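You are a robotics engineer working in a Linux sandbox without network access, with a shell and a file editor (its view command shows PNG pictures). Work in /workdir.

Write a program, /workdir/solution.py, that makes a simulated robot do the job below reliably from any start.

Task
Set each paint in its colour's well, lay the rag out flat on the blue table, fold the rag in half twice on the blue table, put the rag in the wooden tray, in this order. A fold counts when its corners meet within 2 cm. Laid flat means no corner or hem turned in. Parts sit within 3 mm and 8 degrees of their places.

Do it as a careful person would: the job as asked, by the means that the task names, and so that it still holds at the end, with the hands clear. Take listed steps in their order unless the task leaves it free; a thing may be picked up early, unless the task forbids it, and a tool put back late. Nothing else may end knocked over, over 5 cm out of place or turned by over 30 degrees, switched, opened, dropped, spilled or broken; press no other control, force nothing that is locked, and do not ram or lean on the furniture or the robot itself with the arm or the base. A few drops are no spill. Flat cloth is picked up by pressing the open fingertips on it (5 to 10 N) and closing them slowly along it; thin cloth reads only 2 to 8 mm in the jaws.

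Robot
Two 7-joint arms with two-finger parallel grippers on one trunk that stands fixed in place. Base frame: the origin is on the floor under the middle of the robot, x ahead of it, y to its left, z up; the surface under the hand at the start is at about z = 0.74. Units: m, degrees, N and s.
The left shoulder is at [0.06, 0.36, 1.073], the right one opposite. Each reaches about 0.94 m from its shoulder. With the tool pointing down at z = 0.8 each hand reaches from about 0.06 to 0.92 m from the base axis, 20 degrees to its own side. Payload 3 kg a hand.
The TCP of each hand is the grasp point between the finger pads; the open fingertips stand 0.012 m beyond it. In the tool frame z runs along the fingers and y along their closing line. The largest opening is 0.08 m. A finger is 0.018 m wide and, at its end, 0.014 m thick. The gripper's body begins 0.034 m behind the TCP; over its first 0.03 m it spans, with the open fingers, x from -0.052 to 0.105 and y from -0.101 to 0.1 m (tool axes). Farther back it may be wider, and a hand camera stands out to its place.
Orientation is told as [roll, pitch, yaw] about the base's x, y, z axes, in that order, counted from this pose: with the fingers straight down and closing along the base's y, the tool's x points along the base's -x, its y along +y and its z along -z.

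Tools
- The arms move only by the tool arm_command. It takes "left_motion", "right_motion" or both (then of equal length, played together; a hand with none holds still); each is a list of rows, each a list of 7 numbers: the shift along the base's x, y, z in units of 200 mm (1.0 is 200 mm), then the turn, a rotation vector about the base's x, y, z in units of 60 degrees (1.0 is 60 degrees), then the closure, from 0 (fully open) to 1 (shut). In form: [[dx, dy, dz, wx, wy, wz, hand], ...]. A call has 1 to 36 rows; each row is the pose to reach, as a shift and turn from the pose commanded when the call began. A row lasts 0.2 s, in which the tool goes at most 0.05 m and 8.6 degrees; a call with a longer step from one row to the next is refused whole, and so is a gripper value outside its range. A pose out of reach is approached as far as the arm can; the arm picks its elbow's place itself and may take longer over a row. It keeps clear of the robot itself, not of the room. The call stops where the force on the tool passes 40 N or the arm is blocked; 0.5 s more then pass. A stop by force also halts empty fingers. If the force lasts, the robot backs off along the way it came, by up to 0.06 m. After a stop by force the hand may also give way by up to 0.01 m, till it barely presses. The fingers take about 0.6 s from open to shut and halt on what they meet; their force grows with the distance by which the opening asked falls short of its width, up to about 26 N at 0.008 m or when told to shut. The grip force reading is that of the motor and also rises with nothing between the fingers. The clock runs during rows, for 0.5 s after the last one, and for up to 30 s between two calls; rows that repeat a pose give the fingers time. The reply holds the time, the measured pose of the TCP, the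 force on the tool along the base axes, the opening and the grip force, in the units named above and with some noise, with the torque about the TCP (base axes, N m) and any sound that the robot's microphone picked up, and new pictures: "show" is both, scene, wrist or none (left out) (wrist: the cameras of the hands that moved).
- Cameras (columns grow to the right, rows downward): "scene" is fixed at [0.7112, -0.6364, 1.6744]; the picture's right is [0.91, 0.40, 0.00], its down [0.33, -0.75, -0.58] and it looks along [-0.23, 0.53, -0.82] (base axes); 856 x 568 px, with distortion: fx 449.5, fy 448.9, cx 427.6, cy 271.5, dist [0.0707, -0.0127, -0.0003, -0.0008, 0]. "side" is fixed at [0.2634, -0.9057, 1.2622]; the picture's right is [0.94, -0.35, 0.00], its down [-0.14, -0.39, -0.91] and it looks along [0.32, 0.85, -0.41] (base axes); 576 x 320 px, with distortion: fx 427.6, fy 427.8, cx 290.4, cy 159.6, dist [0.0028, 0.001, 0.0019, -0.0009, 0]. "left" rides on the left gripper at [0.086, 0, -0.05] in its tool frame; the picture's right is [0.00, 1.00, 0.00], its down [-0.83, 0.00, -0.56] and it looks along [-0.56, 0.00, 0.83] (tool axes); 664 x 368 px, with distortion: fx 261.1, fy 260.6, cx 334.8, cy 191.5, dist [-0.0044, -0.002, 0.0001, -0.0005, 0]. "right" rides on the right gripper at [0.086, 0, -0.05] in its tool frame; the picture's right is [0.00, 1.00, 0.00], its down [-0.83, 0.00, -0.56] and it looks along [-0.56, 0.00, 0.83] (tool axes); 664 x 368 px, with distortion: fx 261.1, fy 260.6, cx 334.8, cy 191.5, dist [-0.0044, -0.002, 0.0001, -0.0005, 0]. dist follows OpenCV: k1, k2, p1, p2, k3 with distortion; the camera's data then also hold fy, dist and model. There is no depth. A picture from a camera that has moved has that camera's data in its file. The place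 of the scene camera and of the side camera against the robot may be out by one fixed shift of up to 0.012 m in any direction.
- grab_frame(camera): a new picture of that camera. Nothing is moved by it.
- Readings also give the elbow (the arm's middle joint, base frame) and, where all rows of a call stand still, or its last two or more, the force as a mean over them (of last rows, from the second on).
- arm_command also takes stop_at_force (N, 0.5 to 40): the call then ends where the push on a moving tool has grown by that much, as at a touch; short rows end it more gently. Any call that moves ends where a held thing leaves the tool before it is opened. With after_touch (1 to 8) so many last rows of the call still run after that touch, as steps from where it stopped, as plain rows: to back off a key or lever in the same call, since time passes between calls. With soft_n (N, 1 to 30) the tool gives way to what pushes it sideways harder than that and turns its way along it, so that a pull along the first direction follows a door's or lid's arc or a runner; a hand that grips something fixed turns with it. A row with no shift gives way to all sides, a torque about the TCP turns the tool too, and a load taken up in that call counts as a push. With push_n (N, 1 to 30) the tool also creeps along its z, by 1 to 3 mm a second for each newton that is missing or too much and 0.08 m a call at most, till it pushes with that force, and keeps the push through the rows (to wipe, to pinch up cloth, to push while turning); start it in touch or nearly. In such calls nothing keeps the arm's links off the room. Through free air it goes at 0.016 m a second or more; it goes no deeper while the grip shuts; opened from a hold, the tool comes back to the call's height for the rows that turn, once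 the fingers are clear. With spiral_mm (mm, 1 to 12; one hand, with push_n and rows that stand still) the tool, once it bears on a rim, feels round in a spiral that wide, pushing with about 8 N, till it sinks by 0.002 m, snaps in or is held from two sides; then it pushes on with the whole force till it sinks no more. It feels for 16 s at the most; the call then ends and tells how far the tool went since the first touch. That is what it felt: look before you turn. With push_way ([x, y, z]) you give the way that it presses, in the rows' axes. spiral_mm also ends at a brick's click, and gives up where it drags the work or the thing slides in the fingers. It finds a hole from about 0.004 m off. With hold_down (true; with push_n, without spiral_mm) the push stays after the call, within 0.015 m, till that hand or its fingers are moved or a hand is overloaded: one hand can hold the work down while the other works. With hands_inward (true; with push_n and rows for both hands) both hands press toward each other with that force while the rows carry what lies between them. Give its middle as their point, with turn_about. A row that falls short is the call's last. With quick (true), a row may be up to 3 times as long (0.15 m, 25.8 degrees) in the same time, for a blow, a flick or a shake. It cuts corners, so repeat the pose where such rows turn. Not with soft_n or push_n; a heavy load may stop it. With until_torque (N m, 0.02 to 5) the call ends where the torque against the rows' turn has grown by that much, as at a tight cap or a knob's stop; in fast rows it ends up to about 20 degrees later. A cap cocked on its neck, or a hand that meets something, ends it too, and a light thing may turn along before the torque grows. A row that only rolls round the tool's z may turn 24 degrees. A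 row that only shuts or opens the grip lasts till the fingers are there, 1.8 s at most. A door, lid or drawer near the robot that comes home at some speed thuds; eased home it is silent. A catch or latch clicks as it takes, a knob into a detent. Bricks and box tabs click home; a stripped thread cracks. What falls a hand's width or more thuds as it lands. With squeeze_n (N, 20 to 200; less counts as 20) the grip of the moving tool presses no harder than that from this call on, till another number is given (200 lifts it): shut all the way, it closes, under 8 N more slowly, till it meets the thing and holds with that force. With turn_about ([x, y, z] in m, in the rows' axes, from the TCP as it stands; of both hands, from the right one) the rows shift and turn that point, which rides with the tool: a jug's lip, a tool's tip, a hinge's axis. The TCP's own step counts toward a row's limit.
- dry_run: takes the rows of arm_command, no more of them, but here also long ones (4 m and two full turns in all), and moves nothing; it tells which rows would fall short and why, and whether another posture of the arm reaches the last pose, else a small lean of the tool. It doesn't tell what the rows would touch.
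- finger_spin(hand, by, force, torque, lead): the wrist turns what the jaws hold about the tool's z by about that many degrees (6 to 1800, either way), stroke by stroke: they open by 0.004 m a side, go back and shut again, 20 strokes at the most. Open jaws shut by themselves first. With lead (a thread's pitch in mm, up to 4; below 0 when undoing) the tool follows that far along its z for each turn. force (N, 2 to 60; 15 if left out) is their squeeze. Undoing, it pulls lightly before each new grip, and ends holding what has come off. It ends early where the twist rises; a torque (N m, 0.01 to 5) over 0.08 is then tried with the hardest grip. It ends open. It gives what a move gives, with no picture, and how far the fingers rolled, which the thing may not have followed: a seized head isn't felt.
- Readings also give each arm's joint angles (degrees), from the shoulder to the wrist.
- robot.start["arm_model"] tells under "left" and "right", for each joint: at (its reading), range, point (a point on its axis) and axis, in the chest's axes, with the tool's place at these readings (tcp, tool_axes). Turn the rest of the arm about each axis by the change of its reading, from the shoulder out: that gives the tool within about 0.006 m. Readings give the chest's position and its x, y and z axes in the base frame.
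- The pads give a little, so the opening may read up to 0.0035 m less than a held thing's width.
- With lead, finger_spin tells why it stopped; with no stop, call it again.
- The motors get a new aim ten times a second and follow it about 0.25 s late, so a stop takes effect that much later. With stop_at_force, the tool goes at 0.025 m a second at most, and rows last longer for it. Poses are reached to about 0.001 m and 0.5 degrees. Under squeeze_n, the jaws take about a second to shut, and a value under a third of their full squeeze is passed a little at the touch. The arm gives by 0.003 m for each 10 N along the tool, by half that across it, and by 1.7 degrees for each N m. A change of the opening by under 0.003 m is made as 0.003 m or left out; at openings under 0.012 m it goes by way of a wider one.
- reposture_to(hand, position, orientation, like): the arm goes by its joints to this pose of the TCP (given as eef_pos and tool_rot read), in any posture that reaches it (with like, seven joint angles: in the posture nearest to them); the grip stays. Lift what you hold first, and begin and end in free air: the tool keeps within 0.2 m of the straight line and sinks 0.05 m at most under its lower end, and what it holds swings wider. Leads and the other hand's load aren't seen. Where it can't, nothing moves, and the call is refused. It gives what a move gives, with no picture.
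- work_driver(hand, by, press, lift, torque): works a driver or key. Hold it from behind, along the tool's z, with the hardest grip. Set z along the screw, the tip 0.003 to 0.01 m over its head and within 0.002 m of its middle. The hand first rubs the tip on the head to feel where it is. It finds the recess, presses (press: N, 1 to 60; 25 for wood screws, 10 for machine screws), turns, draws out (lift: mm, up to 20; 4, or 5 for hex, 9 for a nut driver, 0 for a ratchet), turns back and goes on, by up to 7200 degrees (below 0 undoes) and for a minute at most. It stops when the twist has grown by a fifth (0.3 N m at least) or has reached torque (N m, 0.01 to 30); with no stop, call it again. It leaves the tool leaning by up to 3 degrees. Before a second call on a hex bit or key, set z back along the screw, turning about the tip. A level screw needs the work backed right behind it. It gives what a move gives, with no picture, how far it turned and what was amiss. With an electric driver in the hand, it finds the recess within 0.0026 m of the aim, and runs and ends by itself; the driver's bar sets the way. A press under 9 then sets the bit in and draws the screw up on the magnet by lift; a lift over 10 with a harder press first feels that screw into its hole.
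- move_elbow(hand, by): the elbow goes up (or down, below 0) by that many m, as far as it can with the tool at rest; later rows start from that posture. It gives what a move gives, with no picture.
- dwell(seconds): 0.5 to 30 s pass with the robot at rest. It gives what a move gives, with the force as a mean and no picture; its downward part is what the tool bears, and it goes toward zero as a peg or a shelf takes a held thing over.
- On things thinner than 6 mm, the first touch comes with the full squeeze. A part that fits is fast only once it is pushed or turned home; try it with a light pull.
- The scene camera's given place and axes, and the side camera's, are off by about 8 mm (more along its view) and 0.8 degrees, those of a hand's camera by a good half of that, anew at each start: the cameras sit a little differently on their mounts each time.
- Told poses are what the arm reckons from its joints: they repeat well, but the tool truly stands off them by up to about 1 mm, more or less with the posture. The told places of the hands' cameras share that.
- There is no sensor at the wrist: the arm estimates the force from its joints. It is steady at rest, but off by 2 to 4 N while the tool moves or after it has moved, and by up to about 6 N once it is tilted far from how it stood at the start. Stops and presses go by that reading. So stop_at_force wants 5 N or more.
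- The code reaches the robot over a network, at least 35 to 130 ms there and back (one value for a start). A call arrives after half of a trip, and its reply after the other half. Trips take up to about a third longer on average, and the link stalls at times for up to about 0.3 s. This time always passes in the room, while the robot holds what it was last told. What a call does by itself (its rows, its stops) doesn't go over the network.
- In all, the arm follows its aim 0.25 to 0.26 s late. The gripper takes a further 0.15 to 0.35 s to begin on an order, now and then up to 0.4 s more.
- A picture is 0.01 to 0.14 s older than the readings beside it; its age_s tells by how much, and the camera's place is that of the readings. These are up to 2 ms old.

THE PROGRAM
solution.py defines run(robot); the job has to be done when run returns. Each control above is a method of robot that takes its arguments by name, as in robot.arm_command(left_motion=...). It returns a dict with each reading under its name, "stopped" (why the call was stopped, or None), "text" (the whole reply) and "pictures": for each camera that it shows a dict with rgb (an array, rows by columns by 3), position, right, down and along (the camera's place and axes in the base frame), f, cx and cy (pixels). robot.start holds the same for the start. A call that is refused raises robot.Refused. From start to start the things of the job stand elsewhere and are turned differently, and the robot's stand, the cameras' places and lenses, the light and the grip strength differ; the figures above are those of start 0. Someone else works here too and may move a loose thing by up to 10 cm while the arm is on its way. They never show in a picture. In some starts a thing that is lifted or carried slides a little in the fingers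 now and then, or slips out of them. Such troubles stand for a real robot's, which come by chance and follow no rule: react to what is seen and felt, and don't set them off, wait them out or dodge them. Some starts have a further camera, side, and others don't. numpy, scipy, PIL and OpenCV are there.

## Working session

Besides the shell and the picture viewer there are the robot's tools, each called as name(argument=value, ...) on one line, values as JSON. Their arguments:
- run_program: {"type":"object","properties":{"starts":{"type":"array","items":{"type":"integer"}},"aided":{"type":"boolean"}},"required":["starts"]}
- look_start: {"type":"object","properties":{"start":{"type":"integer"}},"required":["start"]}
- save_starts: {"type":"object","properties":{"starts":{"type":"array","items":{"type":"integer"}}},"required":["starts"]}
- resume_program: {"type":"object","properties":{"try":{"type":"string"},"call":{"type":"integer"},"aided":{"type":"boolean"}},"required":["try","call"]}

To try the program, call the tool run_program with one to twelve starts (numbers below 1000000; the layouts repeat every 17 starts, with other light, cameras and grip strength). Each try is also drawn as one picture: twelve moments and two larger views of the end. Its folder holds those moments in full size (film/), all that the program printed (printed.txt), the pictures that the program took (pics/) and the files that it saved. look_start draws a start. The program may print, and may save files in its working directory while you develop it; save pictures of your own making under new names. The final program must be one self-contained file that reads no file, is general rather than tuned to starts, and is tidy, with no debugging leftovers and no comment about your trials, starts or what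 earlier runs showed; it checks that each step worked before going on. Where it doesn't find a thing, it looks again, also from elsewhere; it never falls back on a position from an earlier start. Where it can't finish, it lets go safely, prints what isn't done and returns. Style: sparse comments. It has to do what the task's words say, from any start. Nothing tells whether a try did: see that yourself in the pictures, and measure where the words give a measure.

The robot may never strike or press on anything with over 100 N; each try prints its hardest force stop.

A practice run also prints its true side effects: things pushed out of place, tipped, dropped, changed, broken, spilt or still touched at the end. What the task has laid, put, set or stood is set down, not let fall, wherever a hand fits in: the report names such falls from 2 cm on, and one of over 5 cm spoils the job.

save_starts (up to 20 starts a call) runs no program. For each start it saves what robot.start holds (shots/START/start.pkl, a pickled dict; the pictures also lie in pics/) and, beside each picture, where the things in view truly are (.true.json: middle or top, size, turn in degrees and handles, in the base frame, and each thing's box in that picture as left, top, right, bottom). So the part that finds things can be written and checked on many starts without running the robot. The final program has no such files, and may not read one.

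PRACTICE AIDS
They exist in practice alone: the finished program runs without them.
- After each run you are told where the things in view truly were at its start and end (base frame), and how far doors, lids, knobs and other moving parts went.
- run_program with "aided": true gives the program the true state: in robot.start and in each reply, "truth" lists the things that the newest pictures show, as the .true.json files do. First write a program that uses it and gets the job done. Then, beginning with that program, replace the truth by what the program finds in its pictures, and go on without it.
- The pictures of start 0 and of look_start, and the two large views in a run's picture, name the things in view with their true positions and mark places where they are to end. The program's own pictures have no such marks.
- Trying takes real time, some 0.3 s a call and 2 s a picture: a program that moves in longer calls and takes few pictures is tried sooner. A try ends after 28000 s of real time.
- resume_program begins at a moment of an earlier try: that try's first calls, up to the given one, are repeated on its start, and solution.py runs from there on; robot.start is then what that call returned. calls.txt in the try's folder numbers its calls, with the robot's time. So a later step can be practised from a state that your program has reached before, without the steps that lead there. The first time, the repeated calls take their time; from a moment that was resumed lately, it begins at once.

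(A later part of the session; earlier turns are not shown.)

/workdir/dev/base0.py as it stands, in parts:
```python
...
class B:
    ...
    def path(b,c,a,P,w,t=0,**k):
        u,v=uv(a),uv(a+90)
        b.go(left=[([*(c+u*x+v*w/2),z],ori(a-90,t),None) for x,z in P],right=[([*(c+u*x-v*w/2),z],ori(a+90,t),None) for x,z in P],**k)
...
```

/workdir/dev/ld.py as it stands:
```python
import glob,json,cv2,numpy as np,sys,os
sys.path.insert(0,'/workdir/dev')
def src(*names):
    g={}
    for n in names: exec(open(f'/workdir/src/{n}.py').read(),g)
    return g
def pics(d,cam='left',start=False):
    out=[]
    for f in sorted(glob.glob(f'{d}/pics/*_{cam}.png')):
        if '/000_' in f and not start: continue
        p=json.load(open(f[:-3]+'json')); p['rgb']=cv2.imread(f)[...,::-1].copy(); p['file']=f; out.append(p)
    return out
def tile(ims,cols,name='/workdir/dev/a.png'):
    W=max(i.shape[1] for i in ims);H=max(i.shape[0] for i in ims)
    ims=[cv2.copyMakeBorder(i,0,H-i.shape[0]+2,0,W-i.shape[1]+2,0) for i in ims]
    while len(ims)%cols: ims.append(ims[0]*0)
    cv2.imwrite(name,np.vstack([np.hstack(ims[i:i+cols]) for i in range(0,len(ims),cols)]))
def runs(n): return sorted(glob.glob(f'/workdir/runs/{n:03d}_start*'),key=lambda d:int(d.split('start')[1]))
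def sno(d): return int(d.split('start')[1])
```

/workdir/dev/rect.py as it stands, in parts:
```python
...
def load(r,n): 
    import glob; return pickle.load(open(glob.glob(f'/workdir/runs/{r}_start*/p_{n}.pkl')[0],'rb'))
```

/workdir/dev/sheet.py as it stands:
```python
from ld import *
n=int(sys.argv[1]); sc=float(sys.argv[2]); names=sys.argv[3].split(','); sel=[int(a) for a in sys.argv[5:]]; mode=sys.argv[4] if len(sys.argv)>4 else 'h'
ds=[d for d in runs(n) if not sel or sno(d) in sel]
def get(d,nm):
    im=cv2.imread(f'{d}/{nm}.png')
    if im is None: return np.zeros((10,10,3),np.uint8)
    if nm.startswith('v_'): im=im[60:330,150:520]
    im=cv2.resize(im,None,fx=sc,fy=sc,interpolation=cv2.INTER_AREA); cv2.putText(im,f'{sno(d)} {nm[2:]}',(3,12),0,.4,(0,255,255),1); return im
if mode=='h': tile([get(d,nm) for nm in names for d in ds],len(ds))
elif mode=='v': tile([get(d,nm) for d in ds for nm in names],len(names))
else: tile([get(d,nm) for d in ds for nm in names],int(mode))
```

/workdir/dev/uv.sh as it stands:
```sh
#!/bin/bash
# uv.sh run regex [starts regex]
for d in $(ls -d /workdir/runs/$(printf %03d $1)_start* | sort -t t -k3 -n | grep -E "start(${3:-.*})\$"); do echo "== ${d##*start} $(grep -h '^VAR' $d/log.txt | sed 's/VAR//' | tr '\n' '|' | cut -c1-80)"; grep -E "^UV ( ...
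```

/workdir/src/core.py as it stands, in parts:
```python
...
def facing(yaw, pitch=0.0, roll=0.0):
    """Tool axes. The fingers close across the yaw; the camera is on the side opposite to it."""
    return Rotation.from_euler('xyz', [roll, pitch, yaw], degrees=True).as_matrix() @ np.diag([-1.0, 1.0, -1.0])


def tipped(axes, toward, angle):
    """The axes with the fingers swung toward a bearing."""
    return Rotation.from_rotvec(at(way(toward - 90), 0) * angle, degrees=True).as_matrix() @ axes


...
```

```bash
cd /workdir/dev; ./uv.sh 50 'F1|E2|F2|T'; python sheet.py 50 0.42 t_A,t_F1,t_E2,t_F2,t_T 10 2>/dev/null
```

```text
== 0  0 0|
F1 u [276 277 287 272] v [165 -152 -152 156] z [11 12 1 1] max 317 top 18 gap 0.04 0.04
E2 u [285 -33 -32 278] v [-87 -74 -88 -82] z [11 -6 -9 1] max 318 top 16 gap 0.0 0.0
 TEXT right row 12 (row 12: joint 4, 6 at its end (1 is at the shoulder); short by 0.008 m and 2.0 degrees)
 TEXT right row 2 (row 2: joint 4, 6 at its end (1 is at the shoulder); short by 0.007 m and 1.0 degrees)
 TEXT right row 1 (row 1: joint 4, 6 at its end (1 is at the shoulder); short by 0.025 m and 2.0 degrees)
TROUBLE empty
== 2  1 1|
 TEXT left row 4 (row 4: joint 6 at its end (1 is at the shoulder); short by 0.015 m and 0.0 degrees)
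 TEXT left row 1 (row 1: joint 6 at its end (1 is at the shoulder); short by 0.01 m and 0.0 degrees)
TROUBLE empty
== 3  1 0|
TROUBLE empty
== 4  0 1|
 TEXT right row 1 (row 1: the arm is stretched; short by 0.011 m and 0.0 degrees)
 STOP stopped in row 2 (left hand): the arm was blocked (arm near the other arm); the commanded pose is now the measured
 TEXT right row 1 (row 1: the arm would meet the other arm; short by 0.031 m and 1.0 degrees)
TROUBLE empty
== 7  0 0|
 TEXT left row 6 (row 6: the arm would meet the robot's body; short by 0.007 m and 0.0 degrees)
 TEXT left row 2 (row 2: joint 6 at its end (1 is at the shoulder); short by 0.012 m and 0.0 degrees)
TROUBLE empty
== 8  1 0|
F1 u [287 282 279 284] v [175 -141 -140 175] z [11 2 1 1] max 316 top 16 gap 399 399
E2 u [285 -31 -29 286] v [-85 -86 -83 -82] z [12 -4 -6 1] max 317 top 16 gap 0.0 0.0
 TEXT left row 10 (row 10: joint 1 at its end (1 is at the shoulder); short by 0.014 m and 5.0 degrees)
 TEXT right row 9 (row 9: joint 1, 4, 6 at its end (1 is at the shoulder); short by 0.011 m and 2.0 degrees)
 TEXT right row 1 (row 1: joint 1, 4, 6 at its end (1 is at the shoulder); short by 0.015 m and 2.0 degrees)
 TEXT right row 1 (row 1: joint 1, 4, 6 at its end (1 is at the shoulder); short by 0.042 m and 4.0 degrees)
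TROUBLE empty
== 9  0 1|
 TEXT left row 6 (row 6: joint 4, 6 at its end (1 is at the shoulder); short by 0.005 m and 4.0 degrees)
 TEXT left row 1 (row 1: joint 4, 6 at its end (1 is at the shoulder); short by 0.01 m and 1.0 degrees)
 TEXT left row 1 (row 1: joint 6 at its end (1 is at the shoulder); short by 0.024 m and 1.0 degrees)
TROUBLE empty
== 10  1 1|
F1 u [288 284 285 279] v [179 -142 -142 175] z [1 3 1 1] max 321 top 17 gap 0.04 0.04
E2 u [290 -31 -30 288] v [-63 -56 -59 -51] z [1 -4 -6 1] max 321 top 19 gap 0.0 0.0
F2 u [284 289 284 283] v [-60 -55 -56 -47] z [1 7 10 1] max 13 top 30 gap 397 397
T u [-92 -87 -86 -69] v [-82 -88 -79 -75] z [15 21 25 6] max 26 top 34 gap 797 397
== 11  0 0|
F1 u [284 278 284 272] v [158 -158 -157 157] z [11 13 2 1] max 316 top 19 gap 399 399
 STOP stopped in row 4 (left hand): the arm was blocked (arm near the other arm); the commanded pose is now the measured
E2 u [283 -33 -31 284] v [-91 -81 -92 -79] z [10 -6 -7 1] max 317 top 19 gap 0.0 0.0
 TEXT right row 12 (row 12: joint 4, 6 at its end (1 is at the shoulder); short by 0.023 m and 4.0 degrees)
 TEXT right row 1 (row 1: joint 4, 6 at its end (1 is at the shoulder); short by 0.009 m and 1.0 degrees)
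 TEXT right row 1 (row 1: joint 4, 6 at its end (1 is at the shoulder); short by 0.019 m and 2.0 degrees)
TROUBLE empty
== 12  1 0|
TROUBLE empty
== 13  0 1|
 TEXT left row 6 (row 6: the arm would meet the robot's body; short by 0.008 m and 0.0 degrees)
 TEXT left row 2 (row 2: joint 6 at its end (1 is at the shoulder); short by 0.012 m and 0.0 degrees)
TROUBLE empty
== 16  1 1|
 TEXT left row 5 (row 5: joint 4, 6 at its end (1 is at the shoulder); short by 0.003 m and 3.0 degrees)
 TEXT left row 1 (row 1: joint 4, 6 at its end (1 is at the shoulder); short by 0.013 m and 3.0 degrees)
 TEXT left row 1 (row 1: joint 4, 6 at its end (1 is at the shoulder); short by 0.026 m and 3.0 degrees)
TROUBLE empty
```

View /workdir/dev/a.png

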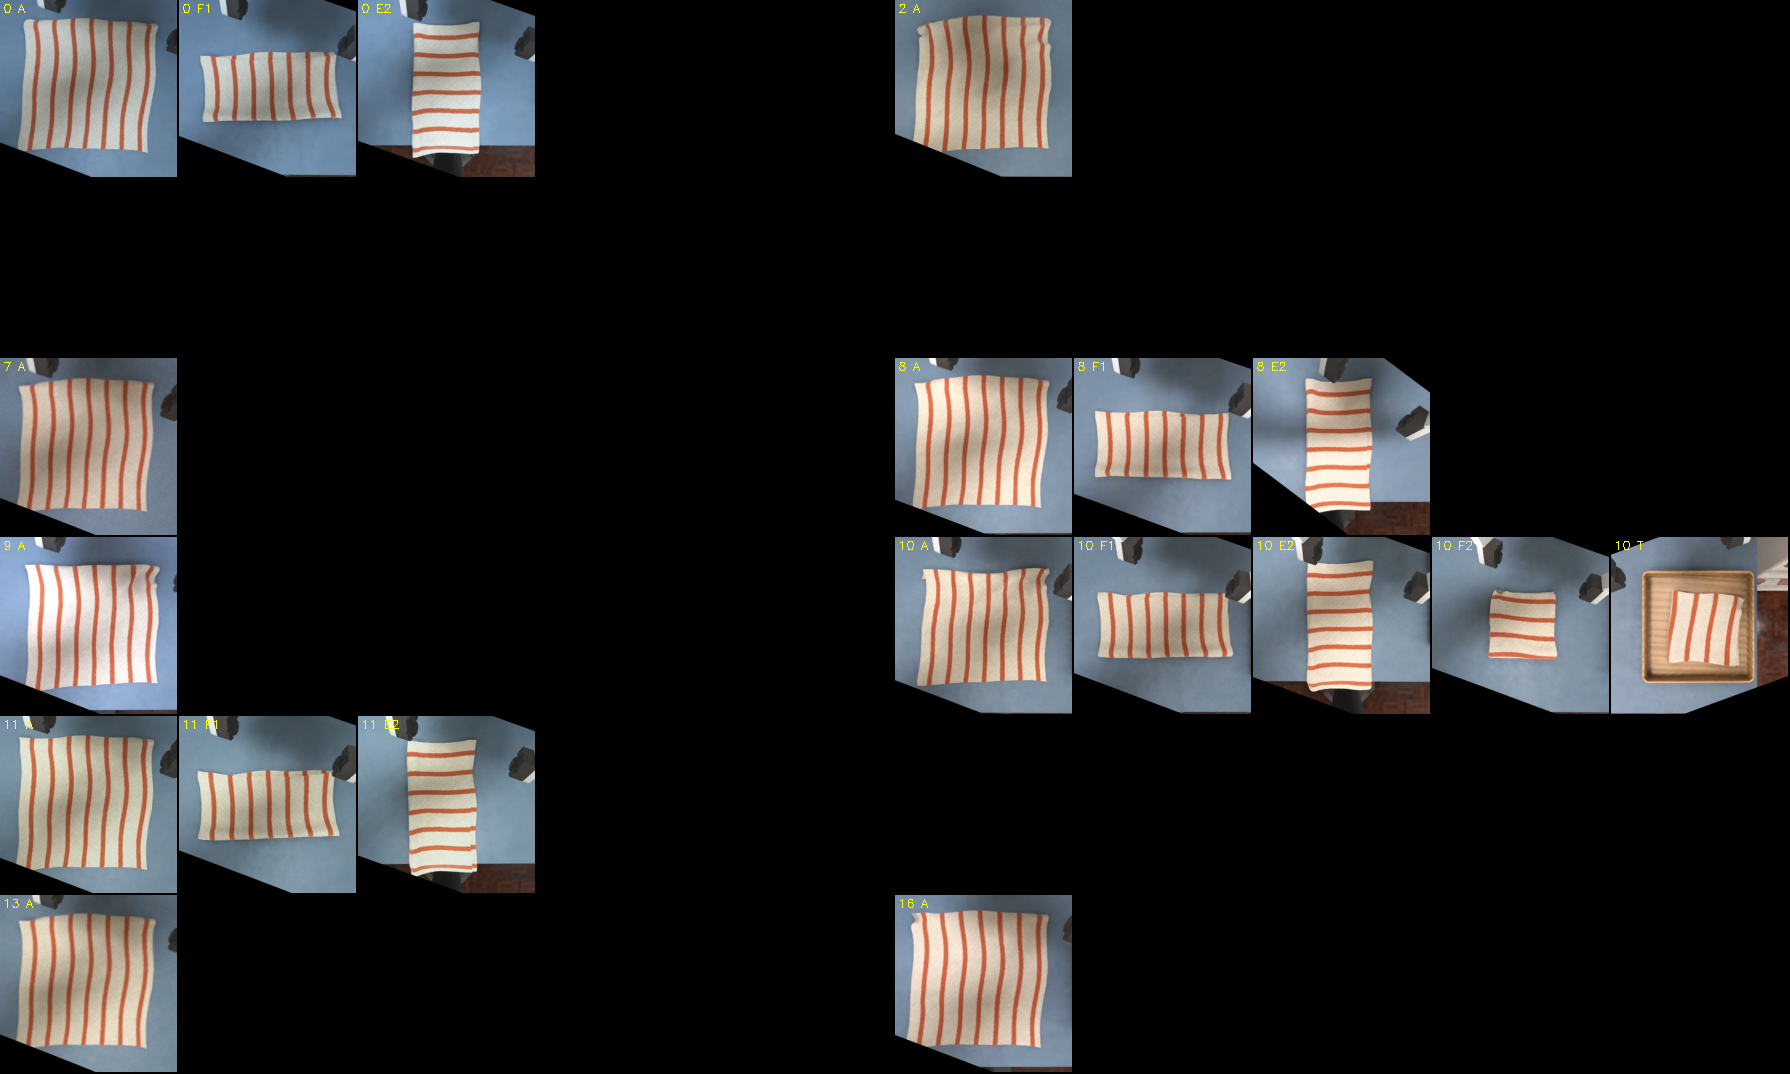

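```bash
cd /workdir
cat > dev/ik.py <<'E'
import pickle,glob,numpy as np,sys
from scipy.spatial.transform import Rotation as R
from scipy.optimize import least_squares
sys.path.insert(0,'/workdir/dev')
from ld import src
g=src('core'); facing,tipped=g['facing'],g['tipped']
S=pickle.load(open(sorted(glob.glob('/workdir/shots/*/start.pkl'))[0],'rb')); M=S['arm_model']; CH=np.array([0,0,1.073])
def fk(h,q):
    m=M[h]; Rm=np.eye(3); t=np.zeros(3); pts=[]
    for i in range(7):
        p=np.array(m['point'][i]); a=np.array(m['axis'][i]); pts.append(Rm@p+t+CH)
        r=R.from_rotvec(a/np.linalg.norm(a)*np.radians(q[i]-m['at'][i])).as_matrix(); t=Rm@(p-r@p)+t; Rm=Rm@r
    return Rm@np.array(m['tcp'])+t+CH, Rm@np.array(m['tool_axes']).T, np.array(pts)
def swivel(h,pts):
    s,e,w=pts[0],pts[3],pts[5]; d=(w-s)/np.linalg.norm(w-s); up=np.array([0,0,1.])-d*d[2]; up/=np.linalg.norm(up); out=np.cross(up,d)*(1 if h=='left' else -1)
    return np.degrees(np.arctan2((e-s)@out,(e-s)@up))
def ik(h,p,A,sw,q0):
    def f(q):
        P,B,pts=fk(h,q); return np.r_[(P-p)*100,R.from_matrix(B@A.T).as_rotvec()*20,(swivel(h,pts)-sw)*.05]
    r=least_squares(f,q0,max_nfev=60); return r.x,r.cost,fk(h,r.x)[2]
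if __name__=='__main__':
    rng=np.array(M['left']['range'])
    for h,k in (('left',1),):
      for name,p,roll,t in (('x355 y147',(.325,.147,.75),45,0),('x355 y06',(.325,.06,.75),45,-12),('x355 y11',(.325,.11,.75),45,-12),('x505 y147',(.475,.147,.75),45,0),('x505 y06',(.475,.06,.75),45,-12),('x255',(.24,.147,.75),22,0),('x255 y06',(.24,.06,.75),22,-12),('end',(.62,.06,.79),-25,-12)):
        A=tipped(facing(-k*90,t),0,roll); q=np.array(M[h]['at'],float); q[6]=-40; print(name)
        for sw in (0,20,40,60,80,100):
            q,c,pts=ik(h,np.array(p),A,sw,q); print('  ',sw,np.round(q).astype(int),'elbow',np.round(pts[3],2),'' if c<1e-3 else 'X')
E
python dev/ik.py; for s in 10 0 7 9; do echo $s; grep -B3 -m2 -A0 'pic left' runs/050_start$s/log.txt >/dev/null; awk '/UV E1/{f=1} /UV F1shut/{f=0} f' runs/050_start$s/log.txt | grep '^    l' | sed 's/F=.*q=/q=/' | head -3; done
```

```text
x355 y147
   0 [225 -50   0 250  66  33  63] elbow [0.19 0.23 1.34] 
   20 [201 -54  22 249  56  45  55] elbow [0.27 0.31 1.32] 
   40 [181 -64  38 248  45  56  47] elbow [0.32 0.4  1.27] 
   60 [166 -78  48 247  34  65  37] elbow [0.34 0.49 1.19] 
   80 [154 -94  52 246  21  72  27] elbow [0.32 0.56 1.1 ] 
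   100 [ 142 -110   53  245    7   75   16] elbow [0.27 0.6  1.01] 
x355 y06
   0 [231 -53   0 258  60  28  71] elbow [0.19 0.2  1.33] 
   20 [209 -57  22 257  51  40  61] elbow [0.27 0.28 1.31] 
   40 [190 -67  38 256  42  50  51] elbow [0.33 0.36 1.26] 
   60 [177 -81  49 255  31  58  41] elbow [0.36 0.44 1.18] 
   80 [165 -96  56 254  20  64  30] elbow [0.35 0.51 1.08] 
   100 [ 155 -113   59  253    8   67   18] elbow [0.31 0.55 0.99] 
x355 y11
   0 [226 -51   0 253  48  28  78] elbow [0.19 0.22 1.34] 
   20 [201 -55  22 252  41  38  65] elbow [0.27 0.31 1.32] 
   40 [181 -66  37 250  33  47  53] elbow [0.32 0.41 1.26] 
   60 [165 -80  47 249  23  54  41] elbow [0.34 0.5  1.18] 
   80 [152 -96  52 249  12  58  28] elbow [0.31 0.57 1.09] 
   100 [ 140 -112   52  248    2   60   16] elbow [0.26 0.61 1.  ] 
x505 y147
   0 [ 44  47   0 145  37 -54 -80] elbow [0.27 0.16 1.23] 
   20 [ 21  51  20 143  40 -64 -97] elbow [0.32 0.23 1.21] 
   40 [   3   60   37  140   39  -73 -113] elbow [0.36 0.3  1.17] 
   60 [ -11   73   49  137   35  -83 -129] elbow [0.38 0.36 1.11] 
   80 [ -22   89   59  135   29  -91 -145] elbow [0.38 0.41 1.04] 
   100 [ -31  106   66  133   19  -98 -164] elbow [0.35 0.45 0.96] 
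x505 y06
   0 [ 47  48   0 140  27 -54 -73] elbow [0.26 0.15 1.22] 
   20 [ 26  52  21 138  32 -60 -92] elbow [0.31 0.2  1.21] 
   40 [   8   61   38  135   33  -68 -109] elbow [0.36 0.27 1.17] 
   60 [  -5   74   51  133   30  -76 -127] elbow [0.38 0.33 1.11] 
   80 [ -15   89   61  131   25  -83 -144] elbow [0.38 0.37 1.04] 
   100 [ -23  106   69  129   18  -89 -162] elbow [0.36 0.4  0.96] 
x255
   0 [ -82  -64  -20  240 -142   -5  -40] elbow [-0.    0.12  1.28] X
   20 [ -83  -64  -16  241 -129   -8  -52] elbow [0.01 0.11 1.28] X
   40 [-134  -70   36  256  -96  -52 -123] elbow [0.29 0.2  1.24] 
   60 [-148  -82   49  257 -109  -65 -128] elbow [0.35 0.25 1.17] 
   80 [-159  -96   60  259 -121  -77 -136] elbow [0.38 0.31 1.08] 
   100 [-167 -111   71  260 -134  -88 -147] elbow [0.37 0.37 0.98] 
x255 y06
   0 [ -96  -59    0  263  -68  -22 -125] elbow [0.08 0.13 1.31] 
   20 [-114  -63   20  261  -92  -34 -114] elbow [0.19 0.15 1.29] 
   40 [-131  -71   37  262 -104  -47 -119] elbow [0.28 0.18 1.24] 
   60 [-143  -82   52  263 -114  -59 -127] elbow [0.34 0.23 1.17] 
   80 [-153  -96   64  265 -125  -70 -136] elbow [0.38 0.28 1.08] 
   100 [-159 -111   76  266 -137  -80 -148] elbow [0.37 0.32 0.98] 
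end
   0 [ 23  47   0  89  23  65 -78] elbow [0.33 0.25 1.23] 
   20 [  2  51  26  89   1  62 -66] elbow [0.35 0.31 1.21] 
   40 [-14  61  47  89 -22  64 -53] elbow [0.37 0.38 1.18] 
   60 [-24  74  63  87 -42  72 -43] elbow [0.38 0.42 1.12] 
   80 [-28  88  77  85 -60  82 -36] elbow [0.38 0.44 1.06] 
   100 [-30 103  91  84 -76  94 -32] elbow [0.37 0.44 1.  ] 
10
    l [0.3309, 0.1936, 0.8415] [45.0, 0.1, -90.2] q=[58, -6, -22, 171, -129, 36, 71]
    l [0.3306, 0.1937, 0.842] [44.8, 0.1, -90.1] q=[58, -6, -22, 171, -129, 35, 71]
    l [0.3576, 0.175, 0.7453] [45.2, -0.1, -90.1] q=[59, 23, -15, 157, -139, 40, 95]
0
    l [0.3296, 0.1831, 0.8421] [45.0, 0.0, -90.0] q=[72, -6, -33, 170, -126, 37, 69]
    l [0.3297, 0.183, 0.8422] [44.8, 0.1, -89.9] q=[72, -6, -33, 170, -126, 37, 69]
    l [0.3579, 0.1627, 0.7456] [44.8, 0.1, -89.9] q=[72, 25, -25, 154, -137, 36, 98]
7
    l [0.3297, 0.1487, 0.8424] [45.0, 0.2, -89.7] q=[121, 34, -45, 174, 43, -33, -46]
    l [0.3297, 0.1487, 0.8424] [45.0, 0.2, -89.7] q=[121, 34, -45, 174, 43, -33, -46]
    l [0.3195, 0.1311, 0.7662] [45.2, -0.2, -90.1] q=[127, 60, -46, 169, 12, -33, -3]
9
    l [0.3844, 0.1615, 0.8389] [41.1, -0.1, -90.0] q=[116, 42, -65, 172, -1, -33, -24]
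    l [0.3835, 0.1624, 0.839] [41.1, 0.0, -90.0] q=[115, 40, -63, 172, 3, -33, -28]
    l [0.3822, 0.16, 0.836] [41.3, 0.4, -90.0] q=[116, 41, -62, 172, 4, -33, -27]
```

```bash
cd /workdir; ls; ls src dev runs | head -150; cat mk.sh
```

```text
dev
mk.sh
pics
runs
shots
solution.py
src
start0
dev:
a.png
b.png
base0.py
c.png
c1.py
crop.py
d.png
dry.py
e1.py
e10.py
e11.py
e12.py
e13.py
e14.py
e15.py
e16.py
e17.py
e18.py
e19.py
e2.py
e20.py
e21.py
e22.py
e23.py
e24.py
e25.py
e26.py
e27.py
e3.py
e4.py
e5.py
e6.py
e6a.py
e7.py
e8.py
e9.py
ik.py
k1.py
last.sh
lay.py
layouts.png
ld.py
lg.sh
m1.py
mont.py
p1.py
q1.py
q10.py
q2.py
q3.py
q4.py
q5.py
q6.py
q7.py
q8.py
q9.py
r1.py
rect.py
sheet.py
spy.py
t1.py
t2.py
t3.py
t4.py
t5.py
t6.py
t7.py
uv.sh
vs.py
x.py
y.py

runs:
002_start10
003_start10
004_start10
005_start10
006_start10
007_start10
008_start10
009_start10
010_start10
011_start10
012_start10
013_start10
014_start10
015_start10
016_start10
017_start10
018_start10
019_start10
020_start10
021_start10
022_start10
023_start10
024_start10
025_start10
026_start10
027_start10
028_start10
029_start10
030_start10
031_start0
031_start1
031_start2
031_start3
031_start4
031_start5
032_start0
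032_start1
032_start11
032_start12
032_start13
032_start15
032_start2
032_start3
032_start4
032_start6
032_start7
032_start9
033_start0
033_start1
033_start11
033_start12
033_start2
033_start3
033_start4
033_start5
033_start6
033_start7
033_start8
033_start9
034_start0
034_start10
034_start13
034_start14
034_start15
034_start16
034_start2
034_start3
034_start6
034_start8
035_start10
035_start146
035_start163
035_start180
035_start27
035_start44
035_start61
#!/bin/bash
# mk.sh devfile
cd /workdir; cat src/core.py src/see.py src/patch.py src/paints.py $(ls src/table.py src/rag.py src/cloth.py 2>/dev/null) dev/spy.py dev/x.py dev/y.py dev/$1.py > solution.py; python -m pyflakes solution.py 2>/dev/null; python -c "import ast;ast.parse(open('/workdir/solution.py').read())"
```

```bash
cd /workdir; cat src/core.py src/see.py src/patch.py
```

```text
"""Sets the paints in their wells, lays the rag flat, folds it twice and puts it in the wooden tray."""
import itertools

import cv2
import numpy as np
from scipy.optimize import least_squares
from scipy.spatial.transform import Rotation

cv2.setNumThreads(1)

HANDS = ('left', 'right')
SHOULDER = {'left': np.array([0.06, 0.36, 1.073]), 'right': np.array([0.06, -0.36, 1.073])}
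CAMERA_MOUNT = np.array([0.086, 0.0, -0.05])
CAMERA_PITCH = 34.0
SIGHT = np.array([-0.47, 0.0, 0.88])
TABLE_Z = 0.74
OPEN = 0.08
FULL_STRETCH = 0.703


class Trouble(Exception):
    """A step can't be done."""


def way(angle):
    return np.array([np.cos(np.radians(angle)), np.sin(np.radians(angle))])


def bearing(v):
    return float(np.degrees(np.arctan2(v[1], v[0])))


def unit(v):
    return v / max(np.linalg.norm(v), 1e-9)


def wrap(angle, period=360.0):
    return (angle + period / 2) % period - period / 2


def at(xy, z):
    return np.array([xy[0], xy[1], z])


def facing(yaw, pitch=0.0, roll=0.0):
    """Tool axes. The fingers close across the yaw; the camera is on the side opposite to it."""
    return Rotation.from_euler('xyz', [roll, pitch, yaw], degrees=True).as_matrix() @ np.diag([-1.0, 1.0, -1.0])


def tipped(axes, toward, angle):
    """The axes with the fingers swung toward a bearing."""
    return Rotation.from_rotvec(at(way(toward - 90), 0) * angle, degrees=True).as_matrix() @ axes


def stretch(hand, point, axes):
    """Distance from the shoulder to the wrist."""
    z = axes[:, 2]
    d = point - 0.207 * z - SHOULDER[hand]
    return np.linalg.norm(d - 0.088 * unit(d - (d @ z) * z))


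def within_reach(hand, point, axes):
    """The axes, swung outward no more than the reach demands."""
    out = bearing(point - SHOULDER[hand])
    leaning = axes
    for angle in np.arange(0.5, 45, 0.5):
        if stretch(hand, point, leaning) < FULL_STRETCH:
            break
        leaning = tipped(axes, out, angle)
    return leaning


def free_yaw(hand, point):
    """The yaw at the middle of the wrist's range."""
    return bearing(point[:2] - SHOULDER[hand][:2]) + (45 if hand == 'right' else -45)


def yaw_margin(hand, point, yaw):
    """Degrees left to the wrist's stop."""
    return 164 - abs(wrap(yaw - free_yaw(hand, point)))


def angle_between(a, b):
    return np.degrees(np.arccos(np.clip((np.trace(a @ b.T) - 1) / 2, -1, 1)))


def between(hand, start, goal, count):
    """Poses on the way to a goal, turning the way round that the wrist can go."""
    def numbers(point, axes, opening):
        roll, pitch, yaw = Rotation.from_matrix(axes @ facing(0)).as_euler('xyz', degrees=True)
        middle = free_yaw(hand, point)
        return np.r_[point, middle + wrap(yaw - middle), pitch, roll, opening]
    a, b = numbers(*start), numbers(*goal)
    steps = [a + (b - a) * (i + 1) / count for i in range(count)]
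    return [(s[:3], within_reach(hand, s[:3], facing(*s[3:6])), s[6]) for s in steps]


class Rig:
    """The two arms, moved through way points (position, axes, opening); None keeps a value."""

    def __init__(self, robot):
        self.robot = robot
        self.reply = robot.start
        self.opening = {h: OPEN for h in HANDS}
        self.camera_error = {h: np.zeros(6) for h in HANDS}

    def place(self, hand):
        return np.array(self.reply[hand + '_eef_pos'], float)

    def axes(self, hand):
        roll, pitch, yaw = self.reply[hand + '_tool_rot']
        return facing(yaw, pitch, roll)

    def gap(self, hand):
        return self.reply[hand + '_finger_gap']

    def rows(self, paths, step, count):
        now = {h: (self.place(h), self.axes(h), self.opening[h]) for h in paths}
        rows = {h: [] for h in paths}
        for points in zip(*paths.values()):
            goal = {h: [old if new is None else new for new, old in zip(point, now[h])] for h, point in zip(paths, points)}
            n = max([count] + [int(np.ceil(np.linalg.norm(goal[h][0] - now[h][0]) / step)) for h in paths])
            for _ in range(8):
                part = {h: between(h, now[h], goal[h], n) for h in paths}
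                turn = max(angle_between(a[1], b[1]) for h in paths for a, b in zip([now[h]] + part[h], part[h]))
                if turn < 8.3:
                    break
                n = max(n + 1, int(n * min(turn / 8.3, 2)))
            for h in paths:
                rows[h] += part[h]
                now[h] = part[h][-1]
        return rows

    def move(self, step=0.045, count=1, rest=0, **options):
        """Returns whether all rows ran."""
        paths = {h: options.pop(h) for h in HANDS if h in options}
        rows = self.rows({h: p if isinstance(p, list) else [p] for h, p in paths.items()}, step, count)
        rows = {h: r + r[-1:] * rest for h, r in rows.items()}
        total = len(next(iter(rows.values())))
        size = int(np.ceil(total / np.ceil(total / 36)))
        for first in range(0, total, size):
            motion = {}
            for h in rows:
                p0, a0 = self.place(h), self.axes(h)
                motion[h + '_motion'] = [
                    [*map(float, (p - p0) / 0.2), *map(float, Rotation.from_matrix(a @ a0.T).as_rotvec(degrees=True) / 60),
                     float(np.clip(1 - g / OPEN, 0, 1))] for p, a, g in rows[h][first:first + size]]
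                self.opening[h] = rows[h][first:first + size][-1][2]
            self.reply = self.robot.arm_command(**motion, **options)
            if self.reply['stopped'] or 'out of reach' in self.reply['text']:
                return False
        return True

    def shift(self, hands, by, opening=None, **options):
        return self.move(**{h: (self.place(h) + by, None, opening) for h in hands}, **options)

    def grip(self, hands, opening, **options):
        return self.move(**{h: (None, None, opening) for h in hands}, **options)

    def raise_elbow(self, hand):
        try:
            self.reply = self.robot.move_elbow(hand=hand, by=0.2)
        except self.robot.Refused:
            pass

    def view(self, hand):
        return View(self.robot.grab_frame(camera=hand)['pictures'][hand], self.camera_error[hand])

    def look(self, hand, spot, height, yaw, forward=0.0, opening=OPEN):
        """A picture of a spot on the table; the camera looks down and some degrees forward."""
        for lean in range(45):
            axes = tipped(facing(yaw, CAMERA_PITCH - forward), bearing(spot - SHOULDER[hand][:2]), lean)
            sight = axes @ SIGHT
            point = at(spot, TABLE_Z) + sight * height / sight[2] - axes @ CAMERA_MOUNT
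            if stretch(hand, point, axes) < FULL_STRETCH:
                break
        self.travel(hand, point, axes, opening)
        return self.view(hand)

    def travel(self, hand, point, axes, opening=None, over=0.84):
        """To a pose, keeping above a height on the way."""
        here = self.place(hand)
        path = [(point, axes, opening)]
        if here[2] < over - 0.005:
            path.insert(0, (at(here, over), None, None))
        if point[2] < over - 0.005:
            path.insert(-1, (at(point, over), axes, opening))
        return self.move(**{hand: path}, rest=1)


class View:
    """A picture with its camera's geometry; error is the camera's shift and turn on its mount."""

    def __init__(self, picture, error=np.zeros(6)):
        self.picture = picture
        self.rgb = np.asarray(picture['rgb'])
        told = np.array([picture['right'], picture['down'], picture['along']], float).T
        told = Rotation.from_matrix(told).as_matrix()
        self.origin = np.array(picture['position'], float) + told @ error[:3]
        self.axes = told @ Rotation.from_rotvec(error[3:]).as_matrix()
        self.focal = np.array([picture['f'], picture.get('fy', picture['f'])])
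        self.centre = np.array([picture['cx'], picture['cy']])
        self.dist = np.array(picture.get('dist', np.zeros(5)), float)

    def distort(self, q):
        k1, k2, p1, p2, k3 = self.dist[:5]
        x, y = q[..., 0], q[..., 1]
        r = np.minimum(x * x + y * y, 4.0)
        return np.stack([x * k + 2 * p1 * x * y + p2 * (r + 2 * x * x),
                         y * k + p1 * (r + 2 * y * y) + 2 * p2 * x * y], -1)

    def pixel(self, points):
        c = (points - self.origin) @ self.axes
        return self.distort(c[..., :2] / np.maximum(c[..., 2:], 1e-4)) * self.focal + self.centre

    def ray(self, pixels):
        seen = (np.asarray(pixels, float) - self.centre) / self.focal
        q = seen
        for _ in range(6):
            q = q + seen - self.distort(q)
        return np.concatenate([q, np.ones_like(q[..., :1])], -1) @ self.axes.T

    def ground(self, pixels, z):
        ray = self.ray(pixels)
        return (self.origin + ray * (z - self.origin[2]) / np.minimum(ray[..., 2:], -1e-3))[..., :2]

    def plan(self, grid, z, image=None):
        """The picture as seen from above on a level grid, and where the grid is in view."""
        pixels = self.pixel(np.concatenate([grid, np.full_like(grid[..., :1], z)], -1))
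        inside = np.all((pixels >= 0) & (pixels <= np.array(self.rgb.shape[1::-1]) - 1), -1)
        pixels = np.clip(pixels, -10, 5000).astype(np.float32)
        return cv2.remap(self.rgb if image is None else image, pixels, None, cv2.INTER_LINEAR), inside


def make_grid(centre, half, cell, angle=0.0):
    """Points of a square grid; rows run along the angle and columns to its left."""
    a, b = (np.arange(-h, h + cell / 2, cell) for h in np.broadcast_to(half, 2))
    return centre + a[:, None, None] * way(angle) + b[None, :, None] * way(angle + 90)


def hue_saturation(rgb):
    hsv = cv2.cvtColor(np.asarray(rgb, np.float32) / 255, cv2.COLOR_RGB2HSV)
    return hsv[..., 0], hsv[..., 1], hsv[..., 2]


COLOURS = {'red': (357, 14, 0.42), 'yellow': (47, 13, 0.45), 'green': (130, 38, 0.25),
           'blue': (231, 14, 0.45), 'purple': (274, 25, 0.33)}
PAN_TOP = 0.7585
PATCH = {'pan': (PAN_TOP, 0.0405, 0.0245), 'swatch': (0.7445, 0.0275, 0.0145)}


def rectangle(points, cell):
    """Middle, bearing, length, width and fullness of a region given by its grid points."""
    spread, axes = np.linalg.eigh(np.cov(points.T))
    width, length = np.sqrt(12 * np.maximum(spread, 1e-12))
    return points.mean(0), bearing(axes[:, 1]), length, width, len(points) * cell ** 2 / (length * width)


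def measure_patch(view, share, pixel, z):
    cell = 0.0003
    grid = make_grid(view.ground(pixel, z), 0.036, cell)
    plan, inside = view.plan(grid, z, share)
    labels = cv2.connectedComponents(((plan > 0.5) & inside).astype(np.uint8))[1]
    region = labels == labels[len(labels) // 2, len(labels) // 2]
    if not labels[region][0] or region.sum() < 200:
        return None
    return rectangle(grid[region], cell)


def find_patches(view, slack=0.0):
    """The paints and the palette's swatches that are wholly in view: {(kind, colour): (middle, bearing, ...)}."""
    rgb = view.rgb.astype(np.float32)
    chroma = rgb - rgb.mean(-1, keepdims=True)
    hue, saturation, value = hue_saturation(cv2.GaussianBlur(rgb, (0, 0), 0.8))
    found, misfit = {}, {}
    for colour, (middle, reach, least) in COLOURS.items():
        mask = (np.abs(wrap(hue - middle)) < reach) & (saturation > least) & (value > 0.12)
        count, labels, stats, centres = cv2.connectedComponentsWithStats(mask.astype(np.uint8))
        for i in range(1, count):
            x, y, w, h, area = stats[i]
            if area < 25 or min(x, y, rgb.shape[1] - x - w, rgb.shape[0] - y - h) < 2 or area < 0.35 * w * h:
                continue
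            tint = np.median(chroma[labels == i], 0)
            share = chroma @ (tint / (tint @ tint))
            share /= np.maximum(cv2.dilate(cv2.medianBlur(share, 3), np.ones((7, 7), np.uint8)), 0.4)
            share *= cv2.dilate((labels == i).astype(np.uint8), np.ones((5, 5), np.uint8))
            for kind, (z, length, width) in PATCH.items():
                shape = measure_patch(view, share, centres[i], z)
                if shape is None:
                    continue
                off = max(abs(shape[2] - length) - slack * length, abs(shape[3] - width) - slack * width)
                if off < 0.002 and shape[4] > 0.95 and off < misfit.get((kind, colour), 1):
                    found[kind, colour], misfit[kind, colour] = shape, off
    return found


def calibrate(views):
    """The error of a hand camera's mount that makes its views agree on the patches, and what is left."""
    sights = [{k: v.pixel(at(f[0], PATCH[k[0]][0])) for k, f in find_patches(v, 0.15).items()} for v in views]
    keys = [k for k in itertools.product(PATCH, COLOURS) if sum(k in s for s in sights) > 1]

    def misses(error):
        righted = [View(v.picture, error) for v in views]
        out = []
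        for k in keys:
            places = np.array([v.ground(s[k], PATCH[k[0]][0]) for v, s in zip(righted, sights) if k in s])
            out += list((places - places.mean(0)).ravel() / 0.0003)
        return np.r_[out, error / np.repeat([0.008, 0.012], 3)]
    fit = least_squares(misses, np.zeros(6), x_scale=0.005, loss='soft_l1')
    return fit.x, 0.0003 * np.percentile(np.abs(fit.fun), 90) if len(fit.fun) > 30 else np.inf
```

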